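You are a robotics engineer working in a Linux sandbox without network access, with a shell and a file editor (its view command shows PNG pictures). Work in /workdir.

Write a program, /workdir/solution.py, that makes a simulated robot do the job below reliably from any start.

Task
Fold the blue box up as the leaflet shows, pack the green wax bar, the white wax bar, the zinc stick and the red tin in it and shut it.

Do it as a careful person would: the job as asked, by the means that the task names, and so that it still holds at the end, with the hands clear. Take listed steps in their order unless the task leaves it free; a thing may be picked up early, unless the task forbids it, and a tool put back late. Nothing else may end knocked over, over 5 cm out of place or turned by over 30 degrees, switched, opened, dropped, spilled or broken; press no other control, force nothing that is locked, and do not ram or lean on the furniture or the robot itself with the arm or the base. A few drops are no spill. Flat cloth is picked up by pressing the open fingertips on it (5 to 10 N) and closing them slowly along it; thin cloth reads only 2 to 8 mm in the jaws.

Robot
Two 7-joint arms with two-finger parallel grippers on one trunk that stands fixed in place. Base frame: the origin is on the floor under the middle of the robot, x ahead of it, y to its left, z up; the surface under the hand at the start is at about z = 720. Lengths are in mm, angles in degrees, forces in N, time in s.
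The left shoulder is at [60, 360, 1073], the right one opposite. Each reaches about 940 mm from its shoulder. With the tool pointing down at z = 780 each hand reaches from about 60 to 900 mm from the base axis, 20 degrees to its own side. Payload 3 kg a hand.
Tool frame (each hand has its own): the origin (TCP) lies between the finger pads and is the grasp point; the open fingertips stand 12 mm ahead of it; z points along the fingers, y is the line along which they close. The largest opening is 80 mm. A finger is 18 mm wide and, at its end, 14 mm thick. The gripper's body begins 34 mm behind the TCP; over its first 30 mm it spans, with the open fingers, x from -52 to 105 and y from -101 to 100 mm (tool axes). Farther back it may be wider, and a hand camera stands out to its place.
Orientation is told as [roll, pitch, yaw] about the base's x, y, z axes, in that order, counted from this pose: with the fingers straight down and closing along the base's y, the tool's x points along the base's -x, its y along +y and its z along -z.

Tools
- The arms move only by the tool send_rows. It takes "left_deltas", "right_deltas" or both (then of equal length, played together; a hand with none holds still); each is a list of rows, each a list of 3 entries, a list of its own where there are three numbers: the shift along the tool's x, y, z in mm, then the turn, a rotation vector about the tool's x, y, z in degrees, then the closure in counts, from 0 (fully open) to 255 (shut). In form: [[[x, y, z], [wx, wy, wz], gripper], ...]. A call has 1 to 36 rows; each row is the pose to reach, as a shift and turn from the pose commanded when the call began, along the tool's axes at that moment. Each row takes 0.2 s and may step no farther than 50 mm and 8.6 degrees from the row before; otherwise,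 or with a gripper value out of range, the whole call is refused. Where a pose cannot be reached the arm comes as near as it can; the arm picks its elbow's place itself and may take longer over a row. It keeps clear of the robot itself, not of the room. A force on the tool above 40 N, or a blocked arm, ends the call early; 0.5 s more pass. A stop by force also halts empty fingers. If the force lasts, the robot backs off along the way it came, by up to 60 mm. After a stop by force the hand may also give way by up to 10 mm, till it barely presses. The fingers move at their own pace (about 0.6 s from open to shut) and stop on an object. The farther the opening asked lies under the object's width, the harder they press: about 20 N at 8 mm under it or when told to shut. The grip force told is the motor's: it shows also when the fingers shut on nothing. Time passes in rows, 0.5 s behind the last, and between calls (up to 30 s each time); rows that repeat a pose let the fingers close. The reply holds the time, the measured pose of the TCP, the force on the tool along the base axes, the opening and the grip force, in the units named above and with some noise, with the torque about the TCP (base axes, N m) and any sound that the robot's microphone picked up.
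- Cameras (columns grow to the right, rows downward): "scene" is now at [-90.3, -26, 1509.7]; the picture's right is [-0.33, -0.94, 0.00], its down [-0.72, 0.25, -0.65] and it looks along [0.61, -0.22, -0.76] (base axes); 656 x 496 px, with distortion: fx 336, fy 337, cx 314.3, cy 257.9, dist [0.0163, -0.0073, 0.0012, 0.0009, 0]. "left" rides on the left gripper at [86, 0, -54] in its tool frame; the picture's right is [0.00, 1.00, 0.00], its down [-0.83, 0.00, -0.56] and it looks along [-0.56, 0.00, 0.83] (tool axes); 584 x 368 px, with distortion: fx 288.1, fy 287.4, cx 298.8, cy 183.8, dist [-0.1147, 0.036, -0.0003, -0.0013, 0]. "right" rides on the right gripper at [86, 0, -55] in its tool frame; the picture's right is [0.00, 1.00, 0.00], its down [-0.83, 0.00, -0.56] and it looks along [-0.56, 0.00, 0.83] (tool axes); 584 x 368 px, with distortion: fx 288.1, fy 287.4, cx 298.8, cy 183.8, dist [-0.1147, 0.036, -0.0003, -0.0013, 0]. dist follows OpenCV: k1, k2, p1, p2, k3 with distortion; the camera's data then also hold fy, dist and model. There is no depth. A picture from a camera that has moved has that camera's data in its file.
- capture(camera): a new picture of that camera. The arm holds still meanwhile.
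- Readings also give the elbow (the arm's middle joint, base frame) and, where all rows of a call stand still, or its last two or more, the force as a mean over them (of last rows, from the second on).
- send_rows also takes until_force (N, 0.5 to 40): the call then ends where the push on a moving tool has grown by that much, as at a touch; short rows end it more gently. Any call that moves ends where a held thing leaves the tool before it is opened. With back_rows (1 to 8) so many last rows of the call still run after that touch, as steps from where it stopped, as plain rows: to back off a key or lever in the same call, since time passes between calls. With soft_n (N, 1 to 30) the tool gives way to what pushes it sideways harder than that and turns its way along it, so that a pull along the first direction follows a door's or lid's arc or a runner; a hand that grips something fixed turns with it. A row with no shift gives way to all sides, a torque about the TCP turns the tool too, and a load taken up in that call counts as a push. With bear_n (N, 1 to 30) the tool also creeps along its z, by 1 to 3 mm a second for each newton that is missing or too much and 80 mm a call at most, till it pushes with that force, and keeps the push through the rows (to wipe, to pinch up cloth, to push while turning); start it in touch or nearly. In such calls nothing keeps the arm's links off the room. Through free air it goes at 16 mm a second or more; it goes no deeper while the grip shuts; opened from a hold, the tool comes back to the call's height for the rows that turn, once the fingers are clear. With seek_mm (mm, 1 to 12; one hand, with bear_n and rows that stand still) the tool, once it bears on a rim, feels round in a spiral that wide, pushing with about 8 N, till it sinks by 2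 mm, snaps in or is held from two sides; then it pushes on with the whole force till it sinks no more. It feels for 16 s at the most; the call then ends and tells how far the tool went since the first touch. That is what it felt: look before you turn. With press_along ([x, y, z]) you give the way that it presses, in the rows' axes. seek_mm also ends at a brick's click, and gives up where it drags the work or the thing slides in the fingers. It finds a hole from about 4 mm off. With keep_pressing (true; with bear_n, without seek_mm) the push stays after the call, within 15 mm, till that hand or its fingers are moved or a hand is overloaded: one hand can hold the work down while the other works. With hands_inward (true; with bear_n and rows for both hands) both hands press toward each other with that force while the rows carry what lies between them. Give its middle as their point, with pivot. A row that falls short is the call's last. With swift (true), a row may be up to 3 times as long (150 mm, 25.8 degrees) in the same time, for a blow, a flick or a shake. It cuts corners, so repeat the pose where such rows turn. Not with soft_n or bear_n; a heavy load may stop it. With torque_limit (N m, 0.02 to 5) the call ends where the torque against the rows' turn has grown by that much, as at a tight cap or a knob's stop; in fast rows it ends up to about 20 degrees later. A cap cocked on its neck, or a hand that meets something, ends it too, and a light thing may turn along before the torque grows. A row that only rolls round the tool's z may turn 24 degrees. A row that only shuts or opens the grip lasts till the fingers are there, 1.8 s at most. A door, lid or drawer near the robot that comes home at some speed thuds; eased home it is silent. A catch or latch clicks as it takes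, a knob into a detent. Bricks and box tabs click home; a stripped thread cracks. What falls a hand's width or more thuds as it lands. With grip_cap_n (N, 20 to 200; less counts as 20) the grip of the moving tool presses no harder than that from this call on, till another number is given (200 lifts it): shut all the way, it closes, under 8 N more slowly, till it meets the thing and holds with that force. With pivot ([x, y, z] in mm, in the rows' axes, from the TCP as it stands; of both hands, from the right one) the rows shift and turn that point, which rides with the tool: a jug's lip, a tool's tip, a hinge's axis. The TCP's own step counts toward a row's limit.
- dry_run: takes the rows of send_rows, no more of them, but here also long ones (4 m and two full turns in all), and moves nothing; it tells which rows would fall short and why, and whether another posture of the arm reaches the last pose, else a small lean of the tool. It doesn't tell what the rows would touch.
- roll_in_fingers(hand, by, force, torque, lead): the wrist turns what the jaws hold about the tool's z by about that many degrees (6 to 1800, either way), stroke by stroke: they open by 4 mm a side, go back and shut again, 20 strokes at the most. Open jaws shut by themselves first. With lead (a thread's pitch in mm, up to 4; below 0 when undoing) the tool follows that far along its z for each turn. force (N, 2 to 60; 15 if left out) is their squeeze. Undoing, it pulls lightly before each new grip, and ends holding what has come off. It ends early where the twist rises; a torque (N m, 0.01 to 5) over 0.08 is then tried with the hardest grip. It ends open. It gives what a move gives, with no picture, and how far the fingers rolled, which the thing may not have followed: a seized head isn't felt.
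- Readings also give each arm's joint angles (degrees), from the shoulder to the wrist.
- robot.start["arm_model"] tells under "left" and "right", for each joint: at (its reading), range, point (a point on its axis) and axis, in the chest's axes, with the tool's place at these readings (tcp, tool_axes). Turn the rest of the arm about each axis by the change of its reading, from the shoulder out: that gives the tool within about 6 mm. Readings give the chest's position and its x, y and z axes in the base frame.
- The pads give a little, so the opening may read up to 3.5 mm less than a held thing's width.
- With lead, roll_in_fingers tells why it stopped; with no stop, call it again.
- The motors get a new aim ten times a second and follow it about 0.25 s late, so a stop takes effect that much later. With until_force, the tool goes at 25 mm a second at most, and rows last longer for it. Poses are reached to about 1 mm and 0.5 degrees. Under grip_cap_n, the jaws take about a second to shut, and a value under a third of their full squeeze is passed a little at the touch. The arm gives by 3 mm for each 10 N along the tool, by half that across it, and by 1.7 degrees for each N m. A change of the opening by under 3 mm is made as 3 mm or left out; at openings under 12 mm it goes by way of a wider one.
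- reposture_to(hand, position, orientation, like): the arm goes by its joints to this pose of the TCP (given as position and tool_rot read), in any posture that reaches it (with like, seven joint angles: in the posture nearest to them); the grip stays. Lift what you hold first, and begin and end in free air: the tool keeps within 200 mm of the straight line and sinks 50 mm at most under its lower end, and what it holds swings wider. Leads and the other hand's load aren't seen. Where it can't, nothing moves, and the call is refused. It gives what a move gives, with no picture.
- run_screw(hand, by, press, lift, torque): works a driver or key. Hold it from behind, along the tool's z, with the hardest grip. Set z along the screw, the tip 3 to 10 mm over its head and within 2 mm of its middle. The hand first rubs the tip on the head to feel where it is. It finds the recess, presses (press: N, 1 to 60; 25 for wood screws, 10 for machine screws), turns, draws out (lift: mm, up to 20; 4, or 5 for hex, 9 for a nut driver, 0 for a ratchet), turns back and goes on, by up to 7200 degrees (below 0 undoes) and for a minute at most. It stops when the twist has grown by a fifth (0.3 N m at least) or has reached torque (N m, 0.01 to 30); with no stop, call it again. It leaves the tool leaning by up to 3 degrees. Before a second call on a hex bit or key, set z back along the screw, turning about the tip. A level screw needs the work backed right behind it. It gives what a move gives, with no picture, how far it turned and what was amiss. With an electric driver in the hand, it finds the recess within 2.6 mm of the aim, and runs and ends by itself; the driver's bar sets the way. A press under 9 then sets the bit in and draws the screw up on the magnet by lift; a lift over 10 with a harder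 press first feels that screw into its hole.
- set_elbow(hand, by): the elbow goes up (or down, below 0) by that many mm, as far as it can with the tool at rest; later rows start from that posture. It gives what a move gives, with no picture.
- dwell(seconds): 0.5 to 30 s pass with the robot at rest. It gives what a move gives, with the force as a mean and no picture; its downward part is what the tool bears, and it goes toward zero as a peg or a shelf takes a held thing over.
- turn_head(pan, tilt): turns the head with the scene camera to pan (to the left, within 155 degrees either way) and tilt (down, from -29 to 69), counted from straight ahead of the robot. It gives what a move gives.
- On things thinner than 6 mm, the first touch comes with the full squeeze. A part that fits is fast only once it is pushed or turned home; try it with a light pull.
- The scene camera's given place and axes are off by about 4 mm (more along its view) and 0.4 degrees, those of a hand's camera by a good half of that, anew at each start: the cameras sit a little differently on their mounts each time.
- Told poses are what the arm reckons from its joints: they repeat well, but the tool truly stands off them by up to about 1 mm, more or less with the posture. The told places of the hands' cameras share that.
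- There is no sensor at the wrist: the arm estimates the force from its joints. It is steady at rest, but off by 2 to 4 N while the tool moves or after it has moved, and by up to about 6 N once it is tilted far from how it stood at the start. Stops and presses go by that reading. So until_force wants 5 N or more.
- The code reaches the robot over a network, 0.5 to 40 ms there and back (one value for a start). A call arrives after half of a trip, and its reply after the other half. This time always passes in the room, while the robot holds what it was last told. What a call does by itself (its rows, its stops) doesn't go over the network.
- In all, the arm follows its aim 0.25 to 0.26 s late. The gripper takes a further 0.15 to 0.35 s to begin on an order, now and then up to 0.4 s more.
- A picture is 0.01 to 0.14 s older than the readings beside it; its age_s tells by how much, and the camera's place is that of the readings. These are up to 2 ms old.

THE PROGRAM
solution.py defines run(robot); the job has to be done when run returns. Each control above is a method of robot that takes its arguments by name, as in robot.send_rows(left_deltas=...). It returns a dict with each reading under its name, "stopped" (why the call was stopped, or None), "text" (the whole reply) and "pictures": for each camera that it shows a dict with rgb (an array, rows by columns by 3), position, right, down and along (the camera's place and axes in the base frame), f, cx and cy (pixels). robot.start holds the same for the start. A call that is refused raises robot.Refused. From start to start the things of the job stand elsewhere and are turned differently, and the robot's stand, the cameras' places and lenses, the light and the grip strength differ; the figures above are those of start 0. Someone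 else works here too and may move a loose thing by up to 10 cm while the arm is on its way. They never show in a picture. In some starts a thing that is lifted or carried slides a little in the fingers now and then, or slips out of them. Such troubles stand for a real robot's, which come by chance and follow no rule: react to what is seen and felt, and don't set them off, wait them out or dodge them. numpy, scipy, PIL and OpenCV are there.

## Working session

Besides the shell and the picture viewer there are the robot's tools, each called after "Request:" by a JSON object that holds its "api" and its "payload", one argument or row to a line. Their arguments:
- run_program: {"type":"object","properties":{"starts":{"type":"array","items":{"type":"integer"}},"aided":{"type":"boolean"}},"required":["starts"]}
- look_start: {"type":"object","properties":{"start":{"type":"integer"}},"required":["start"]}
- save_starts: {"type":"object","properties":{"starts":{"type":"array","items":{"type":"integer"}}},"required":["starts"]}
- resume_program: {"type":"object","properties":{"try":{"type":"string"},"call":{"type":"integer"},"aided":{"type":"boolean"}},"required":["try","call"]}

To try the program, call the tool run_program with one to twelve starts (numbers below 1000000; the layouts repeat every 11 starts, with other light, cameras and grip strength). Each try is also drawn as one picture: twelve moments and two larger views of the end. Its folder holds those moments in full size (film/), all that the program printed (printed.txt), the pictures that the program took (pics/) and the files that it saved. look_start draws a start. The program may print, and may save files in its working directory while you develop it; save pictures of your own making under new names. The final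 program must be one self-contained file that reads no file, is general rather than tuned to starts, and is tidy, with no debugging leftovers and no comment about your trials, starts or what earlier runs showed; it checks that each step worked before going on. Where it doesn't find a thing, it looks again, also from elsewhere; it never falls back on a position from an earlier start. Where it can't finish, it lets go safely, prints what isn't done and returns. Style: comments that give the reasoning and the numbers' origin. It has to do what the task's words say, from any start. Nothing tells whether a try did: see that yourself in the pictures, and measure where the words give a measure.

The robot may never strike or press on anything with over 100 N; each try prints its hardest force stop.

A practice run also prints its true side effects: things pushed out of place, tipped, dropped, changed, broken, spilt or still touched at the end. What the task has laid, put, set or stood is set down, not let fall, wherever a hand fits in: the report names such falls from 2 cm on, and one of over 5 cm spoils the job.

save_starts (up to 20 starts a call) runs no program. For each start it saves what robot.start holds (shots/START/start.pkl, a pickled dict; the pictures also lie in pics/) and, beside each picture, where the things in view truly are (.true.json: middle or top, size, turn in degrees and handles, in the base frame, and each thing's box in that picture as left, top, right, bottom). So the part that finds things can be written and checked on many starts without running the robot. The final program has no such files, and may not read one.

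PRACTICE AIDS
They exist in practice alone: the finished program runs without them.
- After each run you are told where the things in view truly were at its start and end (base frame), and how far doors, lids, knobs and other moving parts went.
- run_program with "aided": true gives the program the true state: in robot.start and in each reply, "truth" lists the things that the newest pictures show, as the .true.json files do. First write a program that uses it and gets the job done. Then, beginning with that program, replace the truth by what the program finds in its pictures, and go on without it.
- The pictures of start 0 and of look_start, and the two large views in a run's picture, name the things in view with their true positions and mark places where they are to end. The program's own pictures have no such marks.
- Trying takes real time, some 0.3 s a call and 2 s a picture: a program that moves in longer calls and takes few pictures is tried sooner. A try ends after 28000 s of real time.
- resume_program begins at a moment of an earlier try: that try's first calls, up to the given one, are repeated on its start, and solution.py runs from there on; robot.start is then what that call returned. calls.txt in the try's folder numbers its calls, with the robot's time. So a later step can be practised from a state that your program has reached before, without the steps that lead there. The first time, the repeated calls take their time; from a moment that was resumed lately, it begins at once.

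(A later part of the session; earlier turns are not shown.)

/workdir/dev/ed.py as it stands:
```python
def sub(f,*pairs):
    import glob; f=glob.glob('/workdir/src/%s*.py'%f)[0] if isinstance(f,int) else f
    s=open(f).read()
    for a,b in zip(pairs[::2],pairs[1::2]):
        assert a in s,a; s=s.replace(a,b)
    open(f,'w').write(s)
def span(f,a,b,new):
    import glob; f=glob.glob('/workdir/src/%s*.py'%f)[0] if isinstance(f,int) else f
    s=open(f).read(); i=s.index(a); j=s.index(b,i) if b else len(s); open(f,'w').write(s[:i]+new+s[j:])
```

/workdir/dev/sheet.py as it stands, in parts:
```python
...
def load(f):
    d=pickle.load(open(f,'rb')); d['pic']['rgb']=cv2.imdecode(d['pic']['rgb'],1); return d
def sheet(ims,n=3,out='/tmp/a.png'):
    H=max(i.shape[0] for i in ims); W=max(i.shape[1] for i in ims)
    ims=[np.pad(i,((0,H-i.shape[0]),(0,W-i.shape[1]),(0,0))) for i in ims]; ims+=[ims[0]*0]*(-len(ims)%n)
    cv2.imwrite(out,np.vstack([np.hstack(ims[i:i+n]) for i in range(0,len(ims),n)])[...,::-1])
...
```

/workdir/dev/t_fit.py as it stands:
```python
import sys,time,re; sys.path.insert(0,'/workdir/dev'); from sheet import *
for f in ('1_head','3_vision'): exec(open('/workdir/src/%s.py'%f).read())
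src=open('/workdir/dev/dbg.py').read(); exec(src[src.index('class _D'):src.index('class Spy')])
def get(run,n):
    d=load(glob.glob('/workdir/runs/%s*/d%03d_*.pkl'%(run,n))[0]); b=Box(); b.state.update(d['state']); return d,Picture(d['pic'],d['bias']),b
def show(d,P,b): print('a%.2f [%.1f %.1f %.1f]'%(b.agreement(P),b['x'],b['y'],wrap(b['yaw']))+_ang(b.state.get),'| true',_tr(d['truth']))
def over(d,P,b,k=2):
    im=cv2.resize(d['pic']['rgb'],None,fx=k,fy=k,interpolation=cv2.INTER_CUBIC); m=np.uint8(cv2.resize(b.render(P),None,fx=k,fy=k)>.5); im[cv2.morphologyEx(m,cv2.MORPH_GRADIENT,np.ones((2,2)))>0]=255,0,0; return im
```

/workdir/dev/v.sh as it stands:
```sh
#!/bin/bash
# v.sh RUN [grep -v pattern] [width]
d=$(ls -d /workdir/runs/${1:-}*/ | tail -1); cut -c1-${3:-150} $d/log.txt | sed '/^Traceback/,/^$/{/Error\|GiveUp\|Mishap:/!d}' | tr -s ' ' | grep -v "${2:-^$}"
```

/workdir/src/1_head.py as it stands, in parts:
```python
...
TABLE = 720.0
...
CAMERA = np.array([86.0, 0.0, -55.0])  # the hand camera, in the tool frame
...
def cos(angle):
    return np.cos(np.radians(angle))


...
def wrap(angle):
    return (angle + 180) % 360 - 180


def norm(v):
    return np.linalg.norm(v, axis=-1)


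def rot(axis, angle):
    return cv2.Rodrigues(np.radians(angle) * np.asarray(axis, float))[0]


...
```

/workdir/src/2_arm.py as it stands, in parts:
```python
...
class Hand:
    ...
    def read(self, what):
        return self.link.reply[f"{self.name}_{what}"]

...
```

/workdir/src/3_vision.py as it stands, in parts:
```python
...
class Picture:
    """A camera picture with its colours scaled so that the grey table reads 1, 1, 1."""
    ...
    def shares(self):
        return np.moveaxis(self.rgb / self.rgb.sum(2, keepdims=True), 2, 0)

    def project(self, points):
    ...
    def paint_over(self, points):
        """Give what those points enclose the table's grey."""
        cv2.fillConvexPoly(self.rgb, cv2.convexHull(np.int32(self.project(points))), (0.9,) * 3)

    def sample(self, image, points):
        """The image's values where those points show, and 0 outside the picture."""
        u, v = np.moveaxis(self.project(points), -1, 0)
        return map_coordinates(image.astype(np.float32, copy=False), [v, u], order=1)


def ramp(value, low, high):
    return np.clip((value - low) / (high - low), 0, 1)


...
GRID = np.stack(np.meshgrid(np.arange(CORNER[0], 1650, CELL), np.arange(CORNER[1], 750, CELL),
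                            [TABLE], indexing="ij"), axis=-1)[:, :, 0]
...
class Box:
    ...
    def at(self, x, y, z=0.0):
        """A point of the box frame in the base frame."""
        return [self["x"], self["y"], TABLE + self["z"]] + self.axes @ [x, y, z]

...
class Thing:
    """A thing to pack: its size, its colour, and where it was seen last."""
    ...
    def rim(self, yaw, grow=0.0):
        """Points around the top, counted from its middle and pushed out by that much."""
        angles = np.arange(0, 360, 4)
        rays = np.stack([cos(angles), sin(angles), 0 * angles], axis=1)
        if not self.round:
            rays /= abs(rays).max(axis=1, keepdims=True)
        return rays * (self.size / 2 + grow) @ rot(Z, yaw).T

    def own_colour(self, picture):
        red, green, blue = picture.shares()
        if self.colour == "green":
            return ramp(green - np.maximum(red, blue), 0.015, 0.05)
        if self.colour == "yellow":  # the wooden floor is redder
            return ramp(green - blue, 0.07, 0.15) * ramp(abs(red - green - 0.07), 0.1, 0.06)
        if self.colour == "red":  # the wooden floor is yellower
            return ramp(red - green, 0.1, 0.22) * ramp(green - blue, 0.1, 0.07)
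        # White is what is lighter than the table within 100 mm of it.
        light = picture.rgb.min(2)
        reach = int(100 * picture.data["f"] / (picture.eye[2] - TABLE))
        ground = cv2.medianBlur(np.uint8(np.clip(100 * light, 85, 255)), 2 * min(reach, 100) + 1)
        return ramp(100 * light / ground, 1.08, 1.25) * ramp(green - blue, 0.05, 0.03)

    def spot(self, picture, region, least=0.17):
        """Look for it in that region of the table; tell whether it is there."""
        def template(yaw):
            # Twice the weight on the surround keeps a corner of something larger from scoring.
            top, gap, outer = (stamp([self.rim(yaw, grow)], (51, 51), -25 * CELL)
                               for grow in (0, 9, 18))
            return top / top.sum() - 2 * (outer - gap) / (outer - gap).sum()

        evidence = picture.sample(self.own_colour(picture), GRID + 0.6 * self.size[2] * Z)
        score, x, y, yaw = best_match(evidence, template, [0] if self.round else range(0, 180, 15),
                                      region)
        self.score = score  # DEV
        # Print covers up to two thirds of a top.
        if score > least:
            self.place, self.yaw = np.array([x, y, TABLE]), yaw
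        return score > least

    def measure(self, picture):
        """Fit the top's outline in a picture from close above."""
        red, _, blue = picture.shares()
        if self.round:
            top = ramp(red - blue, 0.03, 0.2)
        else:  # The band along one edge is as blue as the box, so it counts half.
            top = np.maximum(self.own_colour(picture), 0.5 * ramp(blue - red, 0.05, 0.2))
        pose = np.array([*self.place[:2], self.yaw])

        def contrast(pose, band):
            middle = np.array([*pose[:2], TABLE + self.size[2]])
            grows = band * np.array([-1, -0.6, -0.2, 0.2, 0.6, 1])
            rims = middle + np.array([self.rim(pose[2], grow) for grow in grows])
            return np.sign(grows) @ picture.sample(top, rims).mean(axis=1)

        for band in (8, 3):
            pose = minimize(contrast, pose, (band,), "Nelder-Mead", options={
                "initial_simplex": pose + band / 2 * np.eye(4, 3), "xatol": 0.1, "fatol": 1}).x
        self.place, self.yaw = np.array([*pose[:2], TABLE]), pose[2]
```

```bash
cd /workdir && dev/v.sh 072 '^$' 135 | sed 's/\[5[0-9][0-9] -[12][0-9][0-9] -16[0-9]\]//' 
```

```text
##### fold the front ears in call 204 t410
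look 206 a0.95 [543.2 -200.0 -165.3] S92/89 FE-23/-15 | true  S91/88 FE-22/? BE-22/-14
== the front ears folded in t410
thing 213 white 0.58 [635.7 19.5] err [-0.3 -1.5] 0 z 732.0
 ear 226 l [-69.5 -50.5 38.4] F [ 0 -1 1] w 0.0  S79/? FE150/? BE-22/-14
 ear 239 l [ 70.2 -50.5 38.1] F [-2 0 1] w 0.0  S?/77 FE?/153 BE-22/-14
look 251 a0.96 [543.2 -200.1 -165.2] S92/89 FE88/89 | true  S91/88 FE88/89 BE-22/-14
##### roll the front wall over call 251 t500
look 253 a0.96 [543.3 -200.4 -165.3] S92/89 FE88/89 F1/0/0 | true  S91/88 FE88/89 BE-22/-14
== the front wall rolled over and locked t503
thing 260 white 0.58 [635.8 19.6] err [-0.2 -1.4] 1 z 732.0
 bear 269 (-47.0 3.6) (41.8 1.0) w74.8/75 g0 F 0 0 26  S91/88 FE88/89
 bite 270 (-46.3 3.6) (40.8 1.0) w73.2/63 g17 F 5 -3 28  S91/88 FE88/89
 s15 271 (-45.6 2.0) (39.6 10.2) w71.6/63 g20 F 7 -1 29  S91/88 FE88/89 F-0/7/7
 s29 272 (-45.0 1.5) (36.1 20.0) w69.2/63 g20 F 3 -1 25  S91/88 FE88/89 F-0/14/14
 s42 273 (-44.4 1.7) (30.8 27.9) w65.6/63 g10 F 4 -0 26  S91/88 FE88/89 F-0/12/31
 ! 275 stopped in row 2 (left hand): the held thing left the tool; the commanded pose is now the measured one
look 282 a0.95 [547.1 -211.6 -165.2] S92/89 FE88/89 F-1/3/19 | true  S91/88 FE88/89 BE-22/-14
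== the front wall rolled over and locked t566
thing 289 white 0.59 [635.5 19.7] err [-0.5 -1.3] 0 z 732.0
 roll 300 l [ 0.3 -165.9 15.4] F [ 0 -5 1] w 0.0  S91/88 FE88/89 F0/-0/13 BE-22/-14
 roll 301 l [ 0.1 -157.8 33.8] F [ 1 -5 2] w 0.0  S91/88 FE88/89 F9/8/25 BE-22/-14
 roll 302 l [ 0.1 -133.6 57.8] F [-1 -5 2] w 0.0  S91/88 FE88/89 F29/14/36 BE-22/-14
 roll 303 l [ 0.1 -85.3 72.1] F [ 1 -2 7] w 0.0  S91/88 FE88/89 F68/14/45 BE-22/-14
 roll 304 l [ 0.1 -98.8 61.4] F [ 1 -2 6] w 35.6  S91/88 FE89/89 F76/9/37 BE-22/-14
 roll 305 l [ 0.4 -79.2 56.6] F [-1 -3 5] w 35.2  S91/88 FE90/90 F91/12/39 BE-22/-14
 roll 306 l [ 0.1 -70.6 55.1] F [ 0 -3 6] w 35.2  S90/88 FE108/108 F92/24/42 BE-22/-14
 roll 307 l [ -0.3 -64.2 53. ] F [ 0 -3 7] w 35.2  S90/88 FE107/107 F92/39/42 BE-22/-14
 roll 311 l [ 0.3 -58.7 49.8] F [-1 -2 8] w 35.4  S90/88 FE90/90 F91/56/42 BE?/-14
 roll 312 l [ 0.1 -56.7 44. ] F [-1 1 6] w 32.6  S90/88 FE90/90 F91/73/42 BE?/-14
 roll 313 l [ 0.3 -53.1 37. ] F [-1 0 3] w 32.4  S90/89 FE90/90 F90/86/41 BE?/-14
 roll 314 l [ 0.1 -53.4 30.4] F [0 2 4] w 31.8  S90/90 FE90/90 F90/96/40 BE?/-14
 roll 315 l [ -0.6 -53.7 24.3] F [ 0 -1 7] w 32.2  S90/90 FE90/90 F90/97/44 BE?/-14
 ! 316 stopped in row 4 (left hand): the held thing left the tool; the commanded pose is now the measured one
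 roll 317 l [ -0.1 -58. 22. ] F [1 0 2] w 23.6  S90/90 FE90/90 F90/98/57 BE?/-14
 ! 318 stopped in row 5 (left hand): the held thing left the tool; the commanded pose is now the measured one
 roll 319 l [ -0.3 -60.7 22.1] F [ 2 -1 2] w 16.6  S90/88 FE89/89 F88/78/90 BE?/-14
 ! 320 stopped in row 3 (left hand): the held thing left the tool; the commanded pose is now the measured one
 roll 321 l [ -0.6 -64.4 21. ] F [0 0 0] w 12.4  S90/88 FE90/90 F89/78/101 BE?/-14
 roll 322 l [ -0.6 -64.4 21. ] F [0 0 0] w 9.4  S90/88 FE90/90 F90/79/101 BE?/-14
 roll 323 l [ -0.2 -64.7 21.2] F [1 1 1] w 60.2  S90/88 FE90/90 F89/79/100 BE?/-14
look 329 a0.97 [547.7 -214.0 -165.3] S91/88 FE88/89 F87/85/96 | true  S90/88 FE90/90 F89/79/100 BE-22/-14
##### fold the back ears in call 329 t644
look 331 a1.00 [547.7 -213.5 -165.3] S91/89 FE88/89 F87/85/96 BE-24/-15 | true  S90/88 FE90/90 F89/79/100 BE-22/-14
== the back ears folded in t645
thing 338 white 0.58 [635.7 19.6] err [-0.3 -1.4] -0 z 732.0
 ! 344 heard: click, click
 wall top 347 l [ 0.3 -64.8 56.4] F [ 1 -2 24] w 80.0  S90/89 F91/92/87 BE-22/-14
 ear 354 r [-69.3 51. 38. ] F [1 1 1] w 0.0  S90/90 F91/94/85 BE158/-14
 ear 364 r [69.7 50.3 37.5] F [1 1 1] w 0.0  S90/90 F91/94/85 BE93/156
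look 374 a0.98 [548.0 -214.2 -165.4] S91/90 FE88/89 F87/85/96 BE96/95 | true  S90/90 F89/94/85 BE93/93
##### fold the wings, the flap and the back wall call 374 t736
thing 381 white 0.58 [636. 19.7] err [-0. -1.3] 0 z 732.0
look 383 a0.97 [548.5 -214.0 -165.4] S92/89 FE88/89 F87/85/96 BE96/95 W-4/0 | true  S90/90 F89/94/85 BE93/93
== the left lid wing folded t754
 bear 388 (-58.0 2.5) (32.0 -0.1) w76.0/75 g3 F -3 -2 26  S90/90 F?/?/85 BE93/92
 bite 389 (-53.1 2.5) (29.8 0.5) w69.0/63 g16 F 4 -0 23  S90/90 F?/?/85 BE93/92 W1/0
 s15 390 (-53.0 1.4) (28.6 9.4) w68.0/63 g13 F 7 -2 24  S90/90 F?/?/85 BE93/92 W17/0
 s27 391 (-53.2 0.5) (26.3 15.0) w66.8/63 g9 F 7 1 25  S90/90 F?/?/85 BE93/92 W28/0
 s40 392 (-53.0 0.1) (21.7 19.4) w63.2/63 g0 F 2 -1 28  S90/90 F?/?/85 BE93/92 W9/0
MISHAP the panel's edge slid off the finger | line [' line 1462', ' in act\n Crease(self.right']
look 398 a0.98 [544.0 -214.9 -166.0] S92/89 FE88/89 F87/85/96 BE96/95 W4/0 | true  S90/90 F89/94/85 BE93/92 W9/?
look 400 a0.98 [544.0 -214.9 -166.0] S92/89 FE88/89 F87/85/96 BE96/95 W2/0 | true  S90/90 F89/94/85 BE93/92 W9/?
== the left lid wing folded t789
 bear 406 (-58.0 2.7) (31.6 0.1) w75.6/75 g1 F -1 -1 26  S90/90 F?/?/85 BE93/92 W10/0
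 bite 407 (-52.7 2.4) (29.8 1.0) w68.6/63 g18 F 6 0 26  S90/90 F?/?/85 BE93/92 W12/0
 s15 408 (-52.5 1.3) (27.9 9.3) w66.8/63 g12 F 6 2 26  S90/90 F?/?/85 BE93/92 W29/0
 s27 409 (-52.5 0.7) (25.1 14.6) w64.8/63 g6 F 5 1 25  S90/90 F?/?/85 BE93/92 W40/0
 s40 410 (-52.5 0.1) (22.2 19.6) w63.2/63 g0 F 5 1 25  S90/90 F?/?/85 BE93/92 W49/0
MISHAP the panel's edge slid off the finger | line [' line 1462', ' in act\n Crease(self.right']
look 416 a0.95 [539.5 -215.4 -166.6] S92/89 FE88/89 F87/85/96 BE96/95 W12/0 | true  S90/90 F89/94/85 BE93/92 W22/?
look 418 a0.97 [539.5 -215.4 -166.6] S92/89 FE88/89 F87/85/96 BE96/95 W18/0 | true  S90/90 F89/94/85 BE93/92 W22/?
== the left lid wing folded t825
 bear 424 (-58.0 2.8) (35.8 0.4) w79.8/80 g1 F -1 1 25  S90/90 F?/?/85 BE93/92 W22/0
 bite 425 (-55.3 2.9) (28.7 0.8) w70.0/66 g15 F -3 1 29  S90/90 F?/?/85 BE93/92 W24/0
 s41 426 (-55.2 0.8) (22.5 12.8) w64.6/62 g10 F 1 2 28  S90/90 F?/?/85 BE93/92 W50/0
 s64 427 (-56.5 0.1) (11.9 21.3) w57.6/59 g0 F -2 -1 24  S90/90 F?/?/85 BE93/92 W27/0
 s84 428 (-56.4 0.3) (6.4 26.4) w54.0/52 g0 F 6 -1 23  S90/90 F?/?/85 BE93/92 W27/0
 s115 429 (-54.0 1.0) (-12.2 17.5) w31.0/33 g0 F 2 -1 21  S90/90 F?/?/85 BE93/92 W27/0
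 s143 430 (-55.8 0.9) (-19.0 16.0) w25.8/25 g0 F 7 -0 19  S90/90 F?/?/85 BE93/92 W27/0
 flat 434 (-55.3 1.0) (-15.4 9.4) w26.8/25 g0 F 1 0 19  S90/90 F?/?/85 BE93/92 W27/0
look 442 a0.95 [537.0 -215.6 -166.7] S92/89 FE88/89 F87/85/96 BE96/95 W28/0 | true  S90/90 F89/94/85 BE93/92 W27/?
look 444 a0.97 [537.0 -215.6 -166.7] S92/89 FE88/89 F87/85/96 BE96/95 W26/0 | true  S90/90 F89/94/85 BE93/92 W27/?
== the left lid wing folded t875
 bear 450 (-58.0 2.7) (36.0 1.1) w80.0/80 g0 F 0 -0 24  S90/90 F?/?/85 BE93/92 W27/0
 bite 451 (-55.0 2.4) (27.3 1.5) w68.4/65 g12 F -1 -1 26  S90/90 F?/?/85 BE93/92 W29/0
 s46 452 (-54.9 0.8) (21.3 11.9) w63.0/61 g4 F 2 1 26  S90/90 F?/?/85 BE93/92 W54/0
 s67 453 (-54.7 0.2) (13.7 19.7) w57.2/57 g0 F 4 -1 25  S90/90 F?/?/85 BE93/92 W73/0
 s84 454 (-54.7 0.1) (5.3 21.7) w49.8/51 g0 F 3 0 22  S90/90 F?/?/85 BE93/92 W90/0
 s115 455 (-54.2 0.8) (-10.7 17.9) w32.8/33 g0 F 4 0 20  S90/90 F?/?/85 BE93/92 W128/0
 s143 456 (-54.5 0.8) (-19.0 15.5) w24.4/25 g0 F 7 -1 19  S90/90 F?/?/85 BE93/92 W147/0
 flat 458 (-55.0 0.6) (-17.9 10.2) w24.4/25 g0 F 2 -1 19  S90/90 F?/?/85 BE93/92 W156/0
look 466 a0.94 [536.6 -215.7 -166.9] S93/89 FE88/89 F87/85/96 BE96/95 W96/0 | true  S90/90 F89/94/85 BE93/92 W93/?
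look 468 a0.96 [536.3 -216.4 -166.9] S91/90 FE88/89 F86/85/96 BE96/95 W95/-6 | true  S90/90 F89/94/85 BE93/92 W93/?
== the right lid wing folded t920
 bear 475 (-58.0 3.2) (30.9 -1.3) w75.0/75 g0 F 2 -1 27  S90/90 F?/?/85 BE93/92 W93/0
 bite 476 (-57.7 3.1) (29.7 -1.2) w73.6/63 g19 F 3 -2 28  S90/90 F?/?/85 BE93/92 W93/0
 s15 477 (-57.6 1.7) (29.3 6.7) w73.0/63 g20 F 1 -2 27  S90/90 F?/?/85 BE93/92 W93/16
 s27 478 (-57.6 0.9) (26.7 13.2) w71.2/63 g18 F 3 2 28  S90/90 F?/?/85 BE93/92 W93/29
 s40 479 (-56.7 0.9) (22.7 19.5) w67.6/63 g15 F 2 -2 26  S90/90 F?/?/85 BE93/92 W93/43
 bear 484 (-57.7 2.9) (34.2 -0.9) w78.0/77 g0 F 2 0 24  S90/90 F?/?/85 BE93/92 W93/22
 bite 485 (-52.1 2.9) (28.7 -0.5) w66.8/66 g5 F -1 -0 26  S90/90 F?/?/85 BE93/92 W93/22
 s41 486 (-52.0 1.0) (22.0 11.8) w60.8/58 g9 F 4 3 31  S90/90 F?/?/85 BE93/92 W93/50
 s64 487 (-52.8 0.4) (12.4 20.9) w54.4/55 g0 F -0 -1 22  S90/90 F?/?/85 BE93/92 W93/28
 s84 488 (-52.5 0.2) (5.3 23.9) w48.4/48 g0 F 6 1 27  S90/90 F?/?/85 BE93/92 W93/28
 s115 489 (-49.5 0.9) (-10.2 16.8) w28.4/30 g0 F 4 -0 19  S90/90 F?/?/85 BE93/92 W93/28
 s143 490 (-49.6 0.6) (-14.9 14.3) w23.4/23 g0 F 7 -0 22  S90/90 F?/?/85 BE93/92 W93/28
 flat 492 (-52.1 0.9) (-18.1 10.2) w21.2/23 g0 F 7 1 20  S90/90 F?/?/85 BE93/92 W93/28
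look 500 a0.96 [539.5 -213.3 -166.3] S92/89 FE88/89 F87/85/96 BE96/95 W95/28 | true  S90/90 F89/94/85 BE93/92 W93/?
look 502 a0.95 [539.5 -213.3 -166.3] S92/89 FE88/89 F87/85/96 BE96/95 W95/28 | true  S90/90 F89/94/85 BE93/92 W93/?
== the right lid wing folded t997
 bear 507 (-58.0 2.7) (35.6 0.1) w79.6/79 g0 F 3 -0 26  S90/90 F?/?/85 BE93/92 W93/28
 bite 508 (-56.9 3.1) (27.0 1.6) w70.0/65 g16 F 7 -2 30  S90/90 F?/?/85 BE93/92 W93/31
 s49 509 (-57.0 1.0) (21.1 11.3) w64.8/65 g0 F 9 2 30  S90/90 F?/?/85 BE93/92 W93/55
 s66 510 (-56.7 0.5) (13.5 18.2) w58.4/58 g2 F 1 -0 23  S90/90 F?/?/85 BE93/92 W93/73
 s84 511 (-56.7 0.4) (7.2 21.2) w53.2/54 g0 F 6 -1 24  S90/90 F?/?/85 BE93/92 W93/86
 s115 512 (-55.4 0.9) (-9.5 17.4) w34.8/35 g1 F 3 1 20  S90/90 F?/?/85 BE93/92 W93/126
 s143 513 (-54.8 1.0) (-17.3 15.0) w26.0/27 g0 F 5 -0 20  S90/90 F?/?/85 BE93/92 W93/147
 flat 515 (-56.9 1.3) (-18.2 10.3) w25.8/27 g0 F 5 -0 20  S90/90 F?/?/85 BE93/92 W93/157
look 523 a0.97 [540.9 -212.8 -166.0] S92/90 FE88/89 F86/85/96 BE96/95 W95/95 | true  S90/90 F89/94/85 BE93/92 W93/?
look 525 a0.96 [540.7 -212.2 -166.0] S92/90 FE88/89 F88/85/96 BE96/95 W95/95 fl4 | true  S90/90 F89/94/85 BE93/92 W93/?
== the lid flap folded t1042
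 bear 531 (-59.0 2.6) (30.2 0.2) w75.2/75 g1 F 0 3 27  S90/90 F?/?/85 BE93/92 W93/93
 bite 532 (-54.5 2.5) (28.8 0.1) w69.4/63 g18 F 6 -2 24  S90/90 F?/?/85 BE93/92 W93/93
 s15 533 (-54.6 1.3) (27.7 8.2) w68.6/63 g15 F 9 1 27  S90/90 F?/?/85 BE93/92 W93/93 fl15
 s27 534 (-54.6 0.7) (26.0 13.6) w67.6/63 g11 F 7 -0 24  S90/90 F?/?/85 BE93/92 W93/93 fl26
 s40 535 (-54.2 0.4) (20.9 18.3) w63.2/63 g0 F 4 1 24  S90/90 F?/?/85 BE93/92 W93/93 fl11
MISHAP the panel's edge slid off the finger | line [' line 1462', ' in act\n Crease(self.right']
look 541 a0.97 [538.7 -204.8 -166.0] S92/89 FE88/89 F87/85/96 BE96/95 W95/96 fl16 | true  S90/90 F89/94/85 BE93/92 W93/?
look 543 a0.98 [538.7 -204.8 -166.0] S92/89 FE88/89 F87/85/96 BE96/95 W95/96 fl14 | true  S90/90 F?/94/? BE93/92 W93/93 
== the lid flap folded t1077
 bear 548 (-59.0 2.7) (35.0 0.3) w80.0/80 g0 F -0 1 24  S90/90 F?/?/85 BE93/92 W93/93 fl11
 bite 549 (-59.4 2.6) (28.2 0.2) w73.6/66 g16 F 3 -0 24  S90/90 F?/?/85 BE93/92 W93/93 fl11
 s37 550 (-58.7 1.0) (24.3 12.5) w69.8/66 g8 F 2 2 24  S90/90 F?/?/85 BE93/92 W93/93 fl36
 s61 551 (-58.7 0.6) (16.1 22.8) w64.0/63 g3 F 6 1 28  S90/90 F?/?/85 BE93/92 W93/93 fl58
 s84 552 (-58.5 0.7) (5.2 25.5) w54.4/56 g0 F 6 -2 24  S90/90 F?/?/85 BE93/92 W93/93 fl83
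 s104 553 (-58.2 0.9) (-3.0 19.1) w44.2/45 g0 F 5 -1 22  S90/90 F?/?/85 BE93/92 W93/93 fl102
look 561 a0.94 [538.6 -201.4 -166.2] S91/89 FE88/89 F87/85/96 BE96/95 W95/95 fl58 | true  S90/90 F89/94/85 BE93/92 W93/?
look 565 a0.97 [538.4 -201.8 -166.1] S92/90 FE88/89 F87/85/96 BE96/95 W94/95 fl56 | true  S90/90 F89/94/85 BE93/92 W93/?
== the back wall raised t1118
thing 574 white 0.58 [635.7 19.6] err [-0.3 -1.4] -0 z 732.0
 wall top 581 l [ -0.1 -65.5 56.4] F [ 0 -1 23] w 80.0  S90/90 F91/94/85 BE93/92 fl59
 raised 588 r [ 87.3 68. 141.8] F [-1 0 4] w 2.8  S90/90 F91/94/85 BE?/92 B78/4 W?/90 fl59
look 597 a0.94 [539.1 -201.4 -166.2] S92/89 FE88/89 F88/85/96 BE96/95 B36/0 W94/90 fl58 | true  S90/? F?/94/85 BE93/92 B
##### pack the four things call 597 t1186
look 600 a0.95 [538.9 -201.3 -166.2] S92/89 FE88/89 F88/85/96 BE96/95 B36/0 W94/90 fl58 | true  S90/? F?/94/85 BE93/92 B
thing 602 green 0.67 [547. 110.4] err [ 1. -0.6] -0 z 732.0
== the green wax bar packed t1192
grip 46.8 20.4
set green wax bar short 0.6 46.8
look 616 a0.94 [540.5 -201.3 -166.1] S92/89 FE88/89 F89/85/96 BE96/95 B36/0 W94/91 fl57 | true  S90/? F?/94/85 BE93/92 B
thing 618 green 0.64 [ 590.7 -177.1] err [11.7 2.9] -0 z 735.0
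== the green wax bar packed t1220
 ! 622 stopped in row 3 (right hand): the force on the tool changed by as much as was asked; the commanded pose now lies on the row's
MISHAP the fingers met something beside the green wax bar | line [' line 1136', ' in until\n act()\n ~~~^^\n']
look 628 a0.93 [541.1 -200.5 -166.1] S92/90 FE88/89 F89/85/96 BE96/95 B35/0 W94/90 fl57 | true  S90/? F?/94/85 BE93/92 B
thing 630 green 0.65 [ 591.4 -176.8] err [11.4 2.2] 0 z 735.0
== the green wax bar packed t1235
 ! 634 stopped in row 3 (right hand): the force on the tool changed by as much as was asked; the commanded pose now lies on the row's
MISHAP the fingers met something beside the green wax bar | line [' line 1136', ' in until\n act()\n ~~~^^\n']
look 640 a0.94 [541.4 -200.3 -166.0] S92/89 FE88/89 F89/85/96 BE96/95 B35/0 W94/91 fl57 | true  S90/? F?/94/85 BE93/92 B
thing 642 green 0.65 [ 591.5 -176.5] err [11.5 2.5] -0 z 735.0
== the green wax bar packed t1249
 ! 646 stopped in row 3 (right hand): the force on the tool changed by as much as was asked; the commanded pose now lies on the row's
MISHAP the fingers met something beside the green wax bar | line [' line 1136', ' in until\n act()\n ~~~^^\n']
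look 652 a0.93 [541.8 -200.5 -166.0] S92/89 FE88/89 F88/85/96 BE96/95 B35/0 W94/91 fl57 | true  S90/? F?/94/85 BE93/92 B
thing 654 green 0.65 [ 585. -177.8] err [4. 1.2] -0 z 735.0
look 656 a0.93 [542.0 -200.4 -166.0] S92/89 FE88/89 F89/85/96 BE96/95 B35/0 W94/90 fl57 | true  S90/? F?/94/85 BE93/92 B
thing 658 white 0.58 [635.8 19.6] err [-0.2 -1.4] 1 z 732.0
== the white wax bar packed t1270
grip 46.8 20.0
set white wax bar short 0.0 46.8
look 672 a0.93 [542.1 -200.2 -166.1] S92/90 FE88/89 F89/85/96 BE96/95 B35/0 W94/90 fl57 | true  S90/? F?/94/85 BE93/92 B
thing 674 white 0.63 [ 510. -196.4] err [11. 1.6] -0 z 735.0
== the white wax bar packed t1301
 ! 678 stopped in row 6 (right hand): the force on the tool changed by as much as was asked; the commanded pose now lies on the row's
MISHAP the fingers met something beside the white wax bar | line [' line 1136', ' in until\n act()\n ~~~^^\n']
look 684 a0.93 [541.9 -200.0 -166.0] S92/90 FE88/89 F89/85/96 BE96/95 B35/0 W94/91 fl57 | true  S90/? F?/94/85 BE93/92 B
thing 686 white 0.63 [ 510.4 -196.4] err [11.4 1.6] -0 z 735.0
== the white wax bar packed t1317
 ! 690 stopped in row 6 (right hand): the force on the tool changed by as much as was asked; the commanded pose now lies on the row's
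MISHAP the fingers met something beside the white wax bar | line [' line 1136', ' in until\n act()\n ~~~^^\n']
look 696 a0.93 [542.0 -200.4 -166.0] S92/90 FE88/89 F88/85/96 BE96/95 B35/0 W94/91 fl57 | true  S90/? F?/94/85 BE93/92 B
thing 698 white 0.63 [ 498.1 -199.3] err [-0.9 -1.3] 0 z 735.0
look 700 a0.93 [542.0 -199.8 -166.1] S92/90 FE88/89 F89/85/96 BE96/95 B35/0 W94/91 fl57 | true  S90/? F?/94/85 BE93/92 B
thing 702 green 0.65 [ 580.5 -179.3] err [-0.5 -0.3] -0 z 735.0
thing 704 white 0.63 [ 510.1 -196.1] err [11.1 1.9] -0 z 735.0
== the wax bars pushed apart t1339
 ! 708 stopped in row 5 (right hand): the force on the tool changed by as much as was asked; the commanded pose now lies on the row's
MISHAP the fingers did not get between the wax bars | line [' line 1136', ' in until\n act()\n ~~~^^\n']
look 714 a0.94 [541.8 -200.1 -166.0] S92/90 FE88/89 F89/85/96 BE96/95 B35/0 W94/91 fl57 | true  S90/? F?/94/85 BE93/92 B
thing 716 green 0.64 [ 592.1 -176.5] err [11.1 2.5] -1 z 735.0
thing 718 white 0.63 [ 509.5 -196.2] err [10.5 1.8] 1 z 735.0
== the wax bars pushed apart t1356
 ! 722 stopped in row 5 (right hand): the force on the tool changed by as much as was asked; the commanded pose now lies on the row's
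MISHAP the fingers did not get between the wax bars | line [' line 1136', ' in until\n act()\n ~~~^^\n']
look 728 a0.94 [542.1 -200.3 -166.0] S92/90 FE88/89 F88/85/96 BE96/95 B35/0 W94/91 fl57 | true  S90/? F?/94/85 BE93/92 B
thing 730 green 0.64 [ 592.2 -176.2] err [11.2 2.8] 0 z 735.0
thing 732 white 0.63 [ 509.5 -196.4] err [10.5 1.6] -0 z 735.0
== the wax bars pushed apart t1374
 ! 736 stopped in row 5 (right hand): the force on the tool changed by as much as was asked; the commanded pose now lies on the row's
MISHAP the fingers did not get between the wax bars | line [' line 1136', ' in until\n act()\n ~~~^^\n']
look 742 a0.93 [542.1 -200.0 -166.1] S92/89 FE88/89 F89/85/96 BE96/95 B35/0 W94/90 fl57 | true  S90/? F?/94/85 BE93/92 B
thing 744 green 0.64 [ 585.5 -177.9] err [4.5 1.1] 0 z 735.0
thing 746 white 0.64 [ 510. -196.3] err [11. 1.7] 0 z 735.0
== the wax bars pushed apart t1391
 ! 750 stopped in row 5 (right hand): the force on the tool changed by as much as was asked; the commanded pose now lies on the row's
MISHAP the fingers did not get between the wax bars | line [' line 1136', ' in until\n act()\n ~~~^^\n']
look 756 a0.93 [542.1 -200.3 -166.1] S92/89 FE88/89 F88/85/96 BE96/95 B35/0 W94/90 fl57 | true  S90/? F?/94/85 BE93/92 B
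thing 758 green 0.65 [ 585.6 -178. ] err [4.6 1. ] 0 z 735.0
thing 760 white 0.63 [ 509.6 -196.1] err [10.6 1.9] 0 z 735.0
 raise GiveUp(f"could not get {aim}")
<run_path>.GiveUp: could not get the wax bars pushed apart
```

```bash
cd /workdir && grep -n "^ *\(426\|427\|487\)\b" runs/072_start7/calls.txt | cut -c1-900; cat > /tmp/t.py <<'E'
exec(open('dev/t_fit.py').read())
ims=[]
for n in (600,702):
    d,P,b=get('072',n); ims.append(over(d,P,b,1.6) if n==600 else cv2.resize(d['pic']['rgb'][30:250,120:470],None,fx=2.67,fy=2.67,interpolation=cv2.INTER_CUBIC))
sheet(ims,2)
E
python3 /tmp/t.py
```

```text
426:426 839.6 s send_rows
427:427 842.1 s send_rows
487:487 967.2 s send_rows
```

View /tmp/a.png

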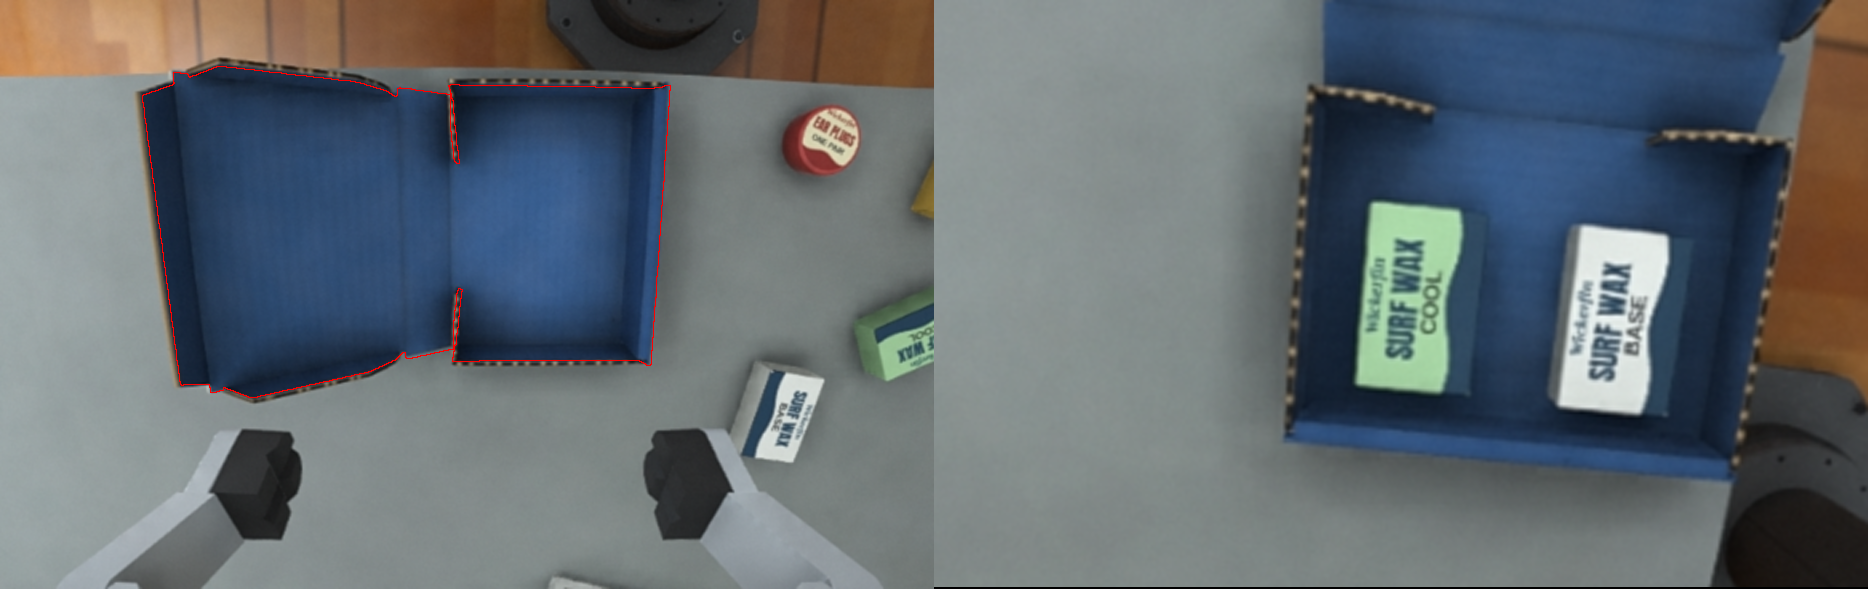

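```bash
cd /workdir && cat > /tmp/t.py <<'E'
exec(open('dev/t_fit.py').read())
S={'green wax bar':24,'white wax bar':24,'zinc stick':26,'red tin':22}
ims=[];seen=set()
for f in sorted(glob.glob('runs/06[7-9]*/d*_hand.pkl')+glob.glob('runs/072*/d70[24]_hand.pkl')):
    d=load(f); P=Picture(d['pic'],d['bias'])
    for n,h in S.items():
        t=d['truth'].get(n)
        if t and norm(P.eye[:2]-t['centre'][:2])<70 and (f[:8],n) not in seen:
            seen.add((f[:8],n)); u,v=np.meshgrid(np.arange(-45,45,.25),np.arange(30,-30,-.25))
            pts=np.stack([u,v,0*u+h/2],-1)@rot(Z,t['yaw']).T+t['centre']
            im=np.stack([P.sample(P.rgb[...,k],pts) for k in range(3)],-1); ims.append(np.uint8(np.clip(im*140,0,255))); print(f,n,im[(30+21)*4-2,180].round(2).tolist(),im[232,180].round(2).tolist())
sheet(ims,4)
E
python3 /tmp/t.py | sed 's/\(\.[0-9][0-9]\)[0-9]*/\1/g'
```

```text
runs/069_start7/d010_hand.pkl green wax bar [0.38, 0.54, 0.68] [0.72, 0.72, 0.72]
runs/069_start7/d026_hand.pkl white wax bar [0.38, 0.55, 0.72] [0.72, 0.74, 0.74]
runs/069_start7/d042_hand.pkl zinc stick [0.75, 0.75, 0.74] [0.85, 0.85, 0.85]
runs/069_start7/d058_hand.pkl red tin [1.12, 0.44, 0.43] [0.87, 0.88, 0.88]
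runs/072_start7/d702_hand.pkl green wax bar [0.38, 0.55, 0.72] [0.31, 0.44, 0.64]
runs/072_start7/d704_hand.pkl white wax bar [0.37, 0.52, 0.68] [0.23, 0.31, 0.44]
```

View /tmp/a.png

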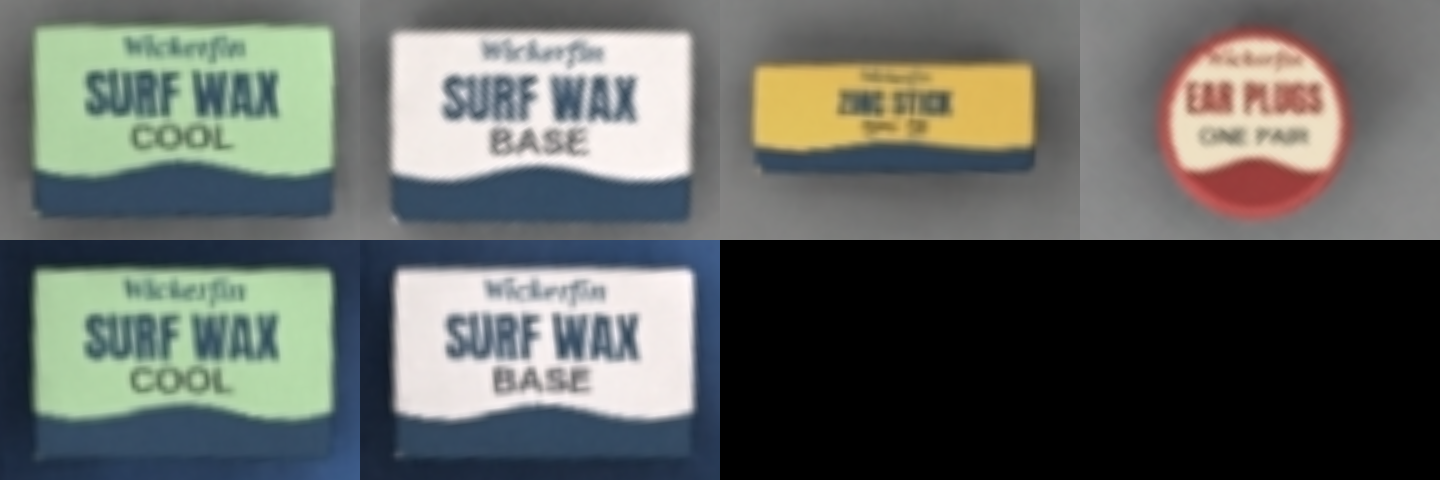

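```bash
cd /workdir && cat > /tmp/e.py <<'E'
exec(open('dev/ed.py').read())
span(3,'''    def measure(self, picture):''',None,'''    def measure(self, picture):
        """Fit the outline of the top's coloured part in a picture from close above.

        A carton has a wavy navy band along one edge, which hardly shows against the
        box. It is a little greener, and that helps to tell which edge it lies along.
        """
        red, green, blue = picture.shares()
        top = ramp(red - blue, 0.03, 0.2) if self.round else self.own_colour(picture)
        navy = picture.blue * ramp(green - 0.6 * red - 0.4 * blue, 0, 0.025)
        band = np.linspace([-0.45, -0.4, 0], [0.45, -0.4, 0], 60) * self.size

        def mean(image, points, pose):
            middle = np.array([*pose[:2], TABLE + self.size[2]])
            return picture.sample(image, middle + points @ rot(Z, pose[2]).T).mean(axis=-1)

        def fitted(pose):
            for spread in (8, 3):
                grows = spread * np.array([-1, -0.6, -0.2, 0.2, 0.6, 1])
                rims = np.array([self.rim(0, grow) for grow in grows])
                if not self.round:
                    wave = self.size[1] * (0.04 * cos(500 * rims[..., 0] / self.size[0]) - 0.27)
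                    rims[..., 1] = np.maximum(rims[..., 1], wave - grows[:, None])
                found = minimize(lambda pose: np.sign(grows) @ mean(top, rims, pose), pose,
                                 method="Nelder-Mead", options={
                                     "initial_simplex": pose + spread / 2 * np.eye(4, 3),
                                     "xatol": 0.1, "fatol": 1})
                pose = found.x
            return found.fun - 0.5 * mean(navy, band, pose), *pose

        fits = sorted(fitted(np.array([*self.place[:2], self.yaw + turn])) for turn in (0, 180))
        self.margin = fits[1][0] - fits[0][0]  # DEV
        _, x, y, self.yaw = fits[0]
        self.place = np.array([x, y, TABLE])


''')
E
python3 /tmp/e.py; cat > dev/t_thing.py <<'E'
exec(open('/workdir/dev/t_fit.py').read())
TH=[Thing("green wax bar", (75, 48, 24), "green"),Thing("white wax bar", (75, 48, 24), "white"),Thing("zinc stick", (70, 27, 26), "yellow"),Thing("red tin", (48, 48, 22), "red")]
out={}
for f in sorted(sum((glob.glob('/workdir/runs/%s*/d*_hand.pkl'%r) for r in sys.argv[1:]),[])):
    d=load(f); P=None
    for th in TH:
        t=d['truth'].get(th.name)
        if t and norm(np.array(d['pic']['position'][:2])-t['centre'][:2])<50:
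            P=P or Picture(d['pic'],d['bias']); ok=th.spot(P,norm(GRID-t['centre'])<150)
            if ok: th.measure(P)
            e=norm(th.place[:2]-t['centre'][:2]) if ok else 99; a=abs(wrap(th.yaw-t['yaw']))*(not th.round)
            out.setdefault((th.name,t['centre'][2]>733.5),[]).append((e,a,-th.margin,-th.score))
            if e>3 or a>3: print(f[-28:],th.name,'%.1f %.0f m%.2f s%.2f'%(e,a,th.margin,th.score))
for k,v in out.items(): print(k,len(v),'worst err,yaw,-margin,-score',np.max(v,0).round(2))
E
python3 dev/t_thing.py 069 072
```

```text
('green wax bar', False) 3 worst err,yaw,-margin,-score [ 1.26  0.15 -0.66 -0.65]
('white wax bar', False) 12 worst err,yaw,-margin,-score [ 0.87  0.8  -0.52 -0.58]
('zinc stick', False) 2 worst err,yaw,-margin,-score [ 2.07  0.64 -0.38 -0.65]
('red tin', False) 6 worst err,yaw,-margin,-score [ 1.79  0.   -0.   -0.32]
('green wax bar', True) 9 worst err,yaw,-margin,-score [ 0.83  0.3  -0.63 -0.64]
('white wax bar', True) 8 worst err,yaw,-margin,-score [ 1.15  0.43 -0.61 -0.63]
```

```bash
cd /workdir && cat > /tmp/t.py <<'E'
exec(open('dev/t_fit.py').read())
import zlib
edge,room=pickle.loads(zlib.decompress(open('runs/072_start7/table.z','rb').read()))
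th=Thing("white wax bar", (75, 48, 24), "white")
for n in (206,329,565):
    d,P,b=get('072',n); ax=P.axes; Rt=np.linalg.solve(np.array([[0,1,0],[-.83,0,-.56],[-.56,0,.83]]),ax).T; p=P.eye-Rt@CAMERA
    for k in (-1,1): P.paint_over(p + [[x, k * y, z] for x in (-11, 11) for y, z in ((38, 6), (57, 6), (74, -34), (38, -34))] @ Rt.T)
    x, y, _ = np.moveaxis((GRID - b.at(0, 0)) @ b.axes, -1, 0)
    near = (abs(x) < 200) & (abs(y - 60) < 280) & (room > 25) & (edge > 0)
    print(th.spot(P,near),th.score,th.place,P.project(th.place))
    if n==206: sheet([np.uint8(np.clip(P.rgb*140,0,255)),np.uint8(255*th.own_colour(P))[...,None].repeat(3,2)],2)
E
python3 /tmp/t.py
```

```text
True 0.6853708 [ 519. -478.  720.] [115.00210245  62.11767516]
True 0.7028052 [ 522. -493.  720.] [112.24349284  61.60297039]
True 0.5793216 [ 519. -481.  720.] [112.22968313  67.33151441]
```

View /tmp/a.png

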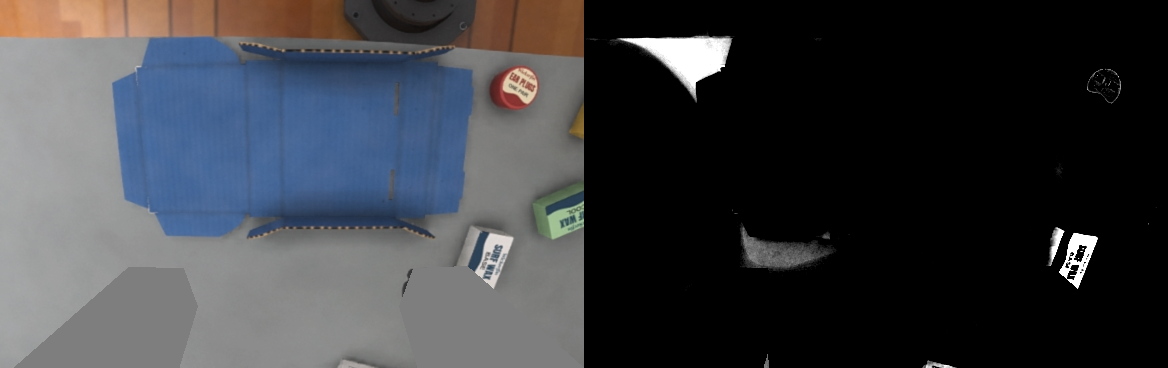

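```bash
cd /workdir && cat > /tmp/e.py <<'E'
exec(open('dev/ed.py').read())
span(3,'''        light = picture.rgb.min(2)''','''    def spot(''','''        light = picture.rgb.min(2)
        window = 2 * min(int(100 * picture.data["f"] / (picture.eye[2] - TABLE)), 100) + 1
        grey = np.float32((light > 0.8 * picture.rgb.max(2)) & (light < 1.4))
        wide = (2 * window,) * 2  # where colour hides the table, the grey farther out stands in
        ground = np.where(grey, light, cv2.blur(light * grey, wide) / cv2.blur(grey + 1e-3, wide))
        ground = cv2.medianBlur(np.uint8(np.clip(100 * ground, 85, 255)), window)
        return ramp(100 * light / ground, 1.08, 1.25) * ramp(green - blue, 0.05, 0.03)

''')
E
cat > dev/t_scene.py <<'E'
exec(open('/workdir/dev/t_fit.py').read())
TH=[Thing("green wax bar", (75, 48, 24), "green"),Thing("white wax bar", (75, 48, 24), "white"),Thing("zinc stick", (70, 27, 26), "yellow"),Thing("red tin", (48, 48, 22), "red")]
o=[]
for f in sorted(glob.glob('/workdir/runs/067*/d*_scene*.pkl')):
    d=load(f); P=Picture(d['pic']); th=TH[1]; t=d['truth'].get(th.name)
    if t: th.spot(P,norm(GRID-t['centre'])<30); o.append(round(float(th.score),2))
print(o)
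E
python3 dev/t_scene.py; python3 /tmp/e.py; python3 dev/t_scene.py; python3 /tmp/t.py; python3 dev/t_thing.py 069 072 | grep white; cat dev/t_plan.py | head -30
```

```text
[0.56, 0.6, 0.57, 0.61, 0.58, 0.57, 0.58]
[0.56, 0.6, 0.56, 0.6, 0.58, 0.54, 0.58]
True 0.471963 [636.  26. 720.] [479.70020981 254.42739322]
True 0.5302547 [636.  26. 720.] [488.27862827 252.79708227]
True 0.46232614 [636.  29. 720.] [482.849547  255.0190125]
('white wax bar', False) 12 worst err,yaw,-margin,-score [ 0.89  0.74 -0.52 -0.58]
('white wax bar', True) 8 worst err,yaw,-margin,-score [ 1.15  0.43 -0.61 -0.63]
import sys,time; sys.path.insert(0,'dev'); from sheet import *
for f in ('1_head','2_arm','3_vision','4_plan'): exec(open('src/%s.py'%f).read())
np.set_printoptions(suppress=True,precision=1)
from kin import Arm
mk=lambda:[Thing("green wax bar",(75,48,24),"green"),Thing("white wax bar",(75,48,24),"white"),Thing("zinc stick",(70,27,26),"yellow"),Thing("red tin",(48,48,22),"red")]
class Rb: start={}
for h,q,p in(('left',[-65.9,-26.3,-2.7,150.2,-1.5,56.2,-27.6],[200,720,1040]),('right',[-70.4,-13.5,-1.2,143.3,-0.3,50.1,-31.5],[200,-780,1010])):
    Rb.start.update({h+'_position':p,h+'_tool_rot':[0,0,0],h+'_gripper_width':80,h+'_elbow':Arm(h).fk(q)[2][3]})
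ims=[]
for f in sorted(glob.glob('runs/067_*/d*_scene.pkl')):
    d=load(f); P=Picture(d['pic']); b=Box(); t0=time.time(); b.search(P,180); b.refine(P,['x','y','yaw'],(2,2,1,1)); th=mk(); s=''; T=Table(P,hidden_by_arms(P,Link(Rb)),b)
    for t in th:
        ok=t.spot(P,(T.edge>0)&(T.room>0)); tr=d['truth'][t.name]; s+=' | %.2f'%t.score+(' %d %d'%(norm(t.place[:2]-tr['centre'][:2]),(t.yaw-tr['yaw']+90)%180-90) if ok else '')
        if not ok: t.place=np.array([*tr['centre'][:2],720.])
    T.set_apart(th); st=T.choose_station(); route=T.choose_route(np.array([b['x'],b['y'],b['yaw']]),st)
    im=np.uint8(np.clip(np.stack([P.sample(P.rgb[...,i],GRID) for i in range(3)],-1)*150,0,255)).copy()
    im[abs(T.edge)<4]=255,255,0; im[abs(T.room)<4]=255,0,0; im[T.clutter]//=2
    px=lambda p:np.int32((np.asarray(p)[...,:2]-CORNER)[...,::-1]/CELL)
    for r in route[[9,18]]: cv2.polylines(im,[cv2.convexHull(px(placed(BLANK,r)))],True,(0,255,255))
    for t in th:
        q=T.choose_parking(t,[o for o in th if o is not t],route); t.place=t.place if q is None else q; cv2.circle(im,px(t.place).tolist(),int(t.radius/3),(255,0,255))
    print(f[9:16],s,st,'%.1fs'%(time.time()-t0)); ims.append(im[20:300,40:560][::-1,::-1])
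sheet(ims,3)
for f in sorted(glob.glob('runs/068_*/d00[5-8]*.pkl')):
    d=load(f); P=Picture(d['pic'],[0,0,-3.5]); s=''
    for t in mk():
        ok=t.spot(P,norm(GRID[...,:2]-P.eye[:2])<150); ok and t.measure(P); tr=d['truth'].get(t.name); s+=' | %.2f'%t.score+(' %s %.1f'%(t.place[:2]-tr['centre'][:2],(t.yaw-tr['yaw']+90)%180-90) if ok and tr else '')
    print(f[16:],s)
```

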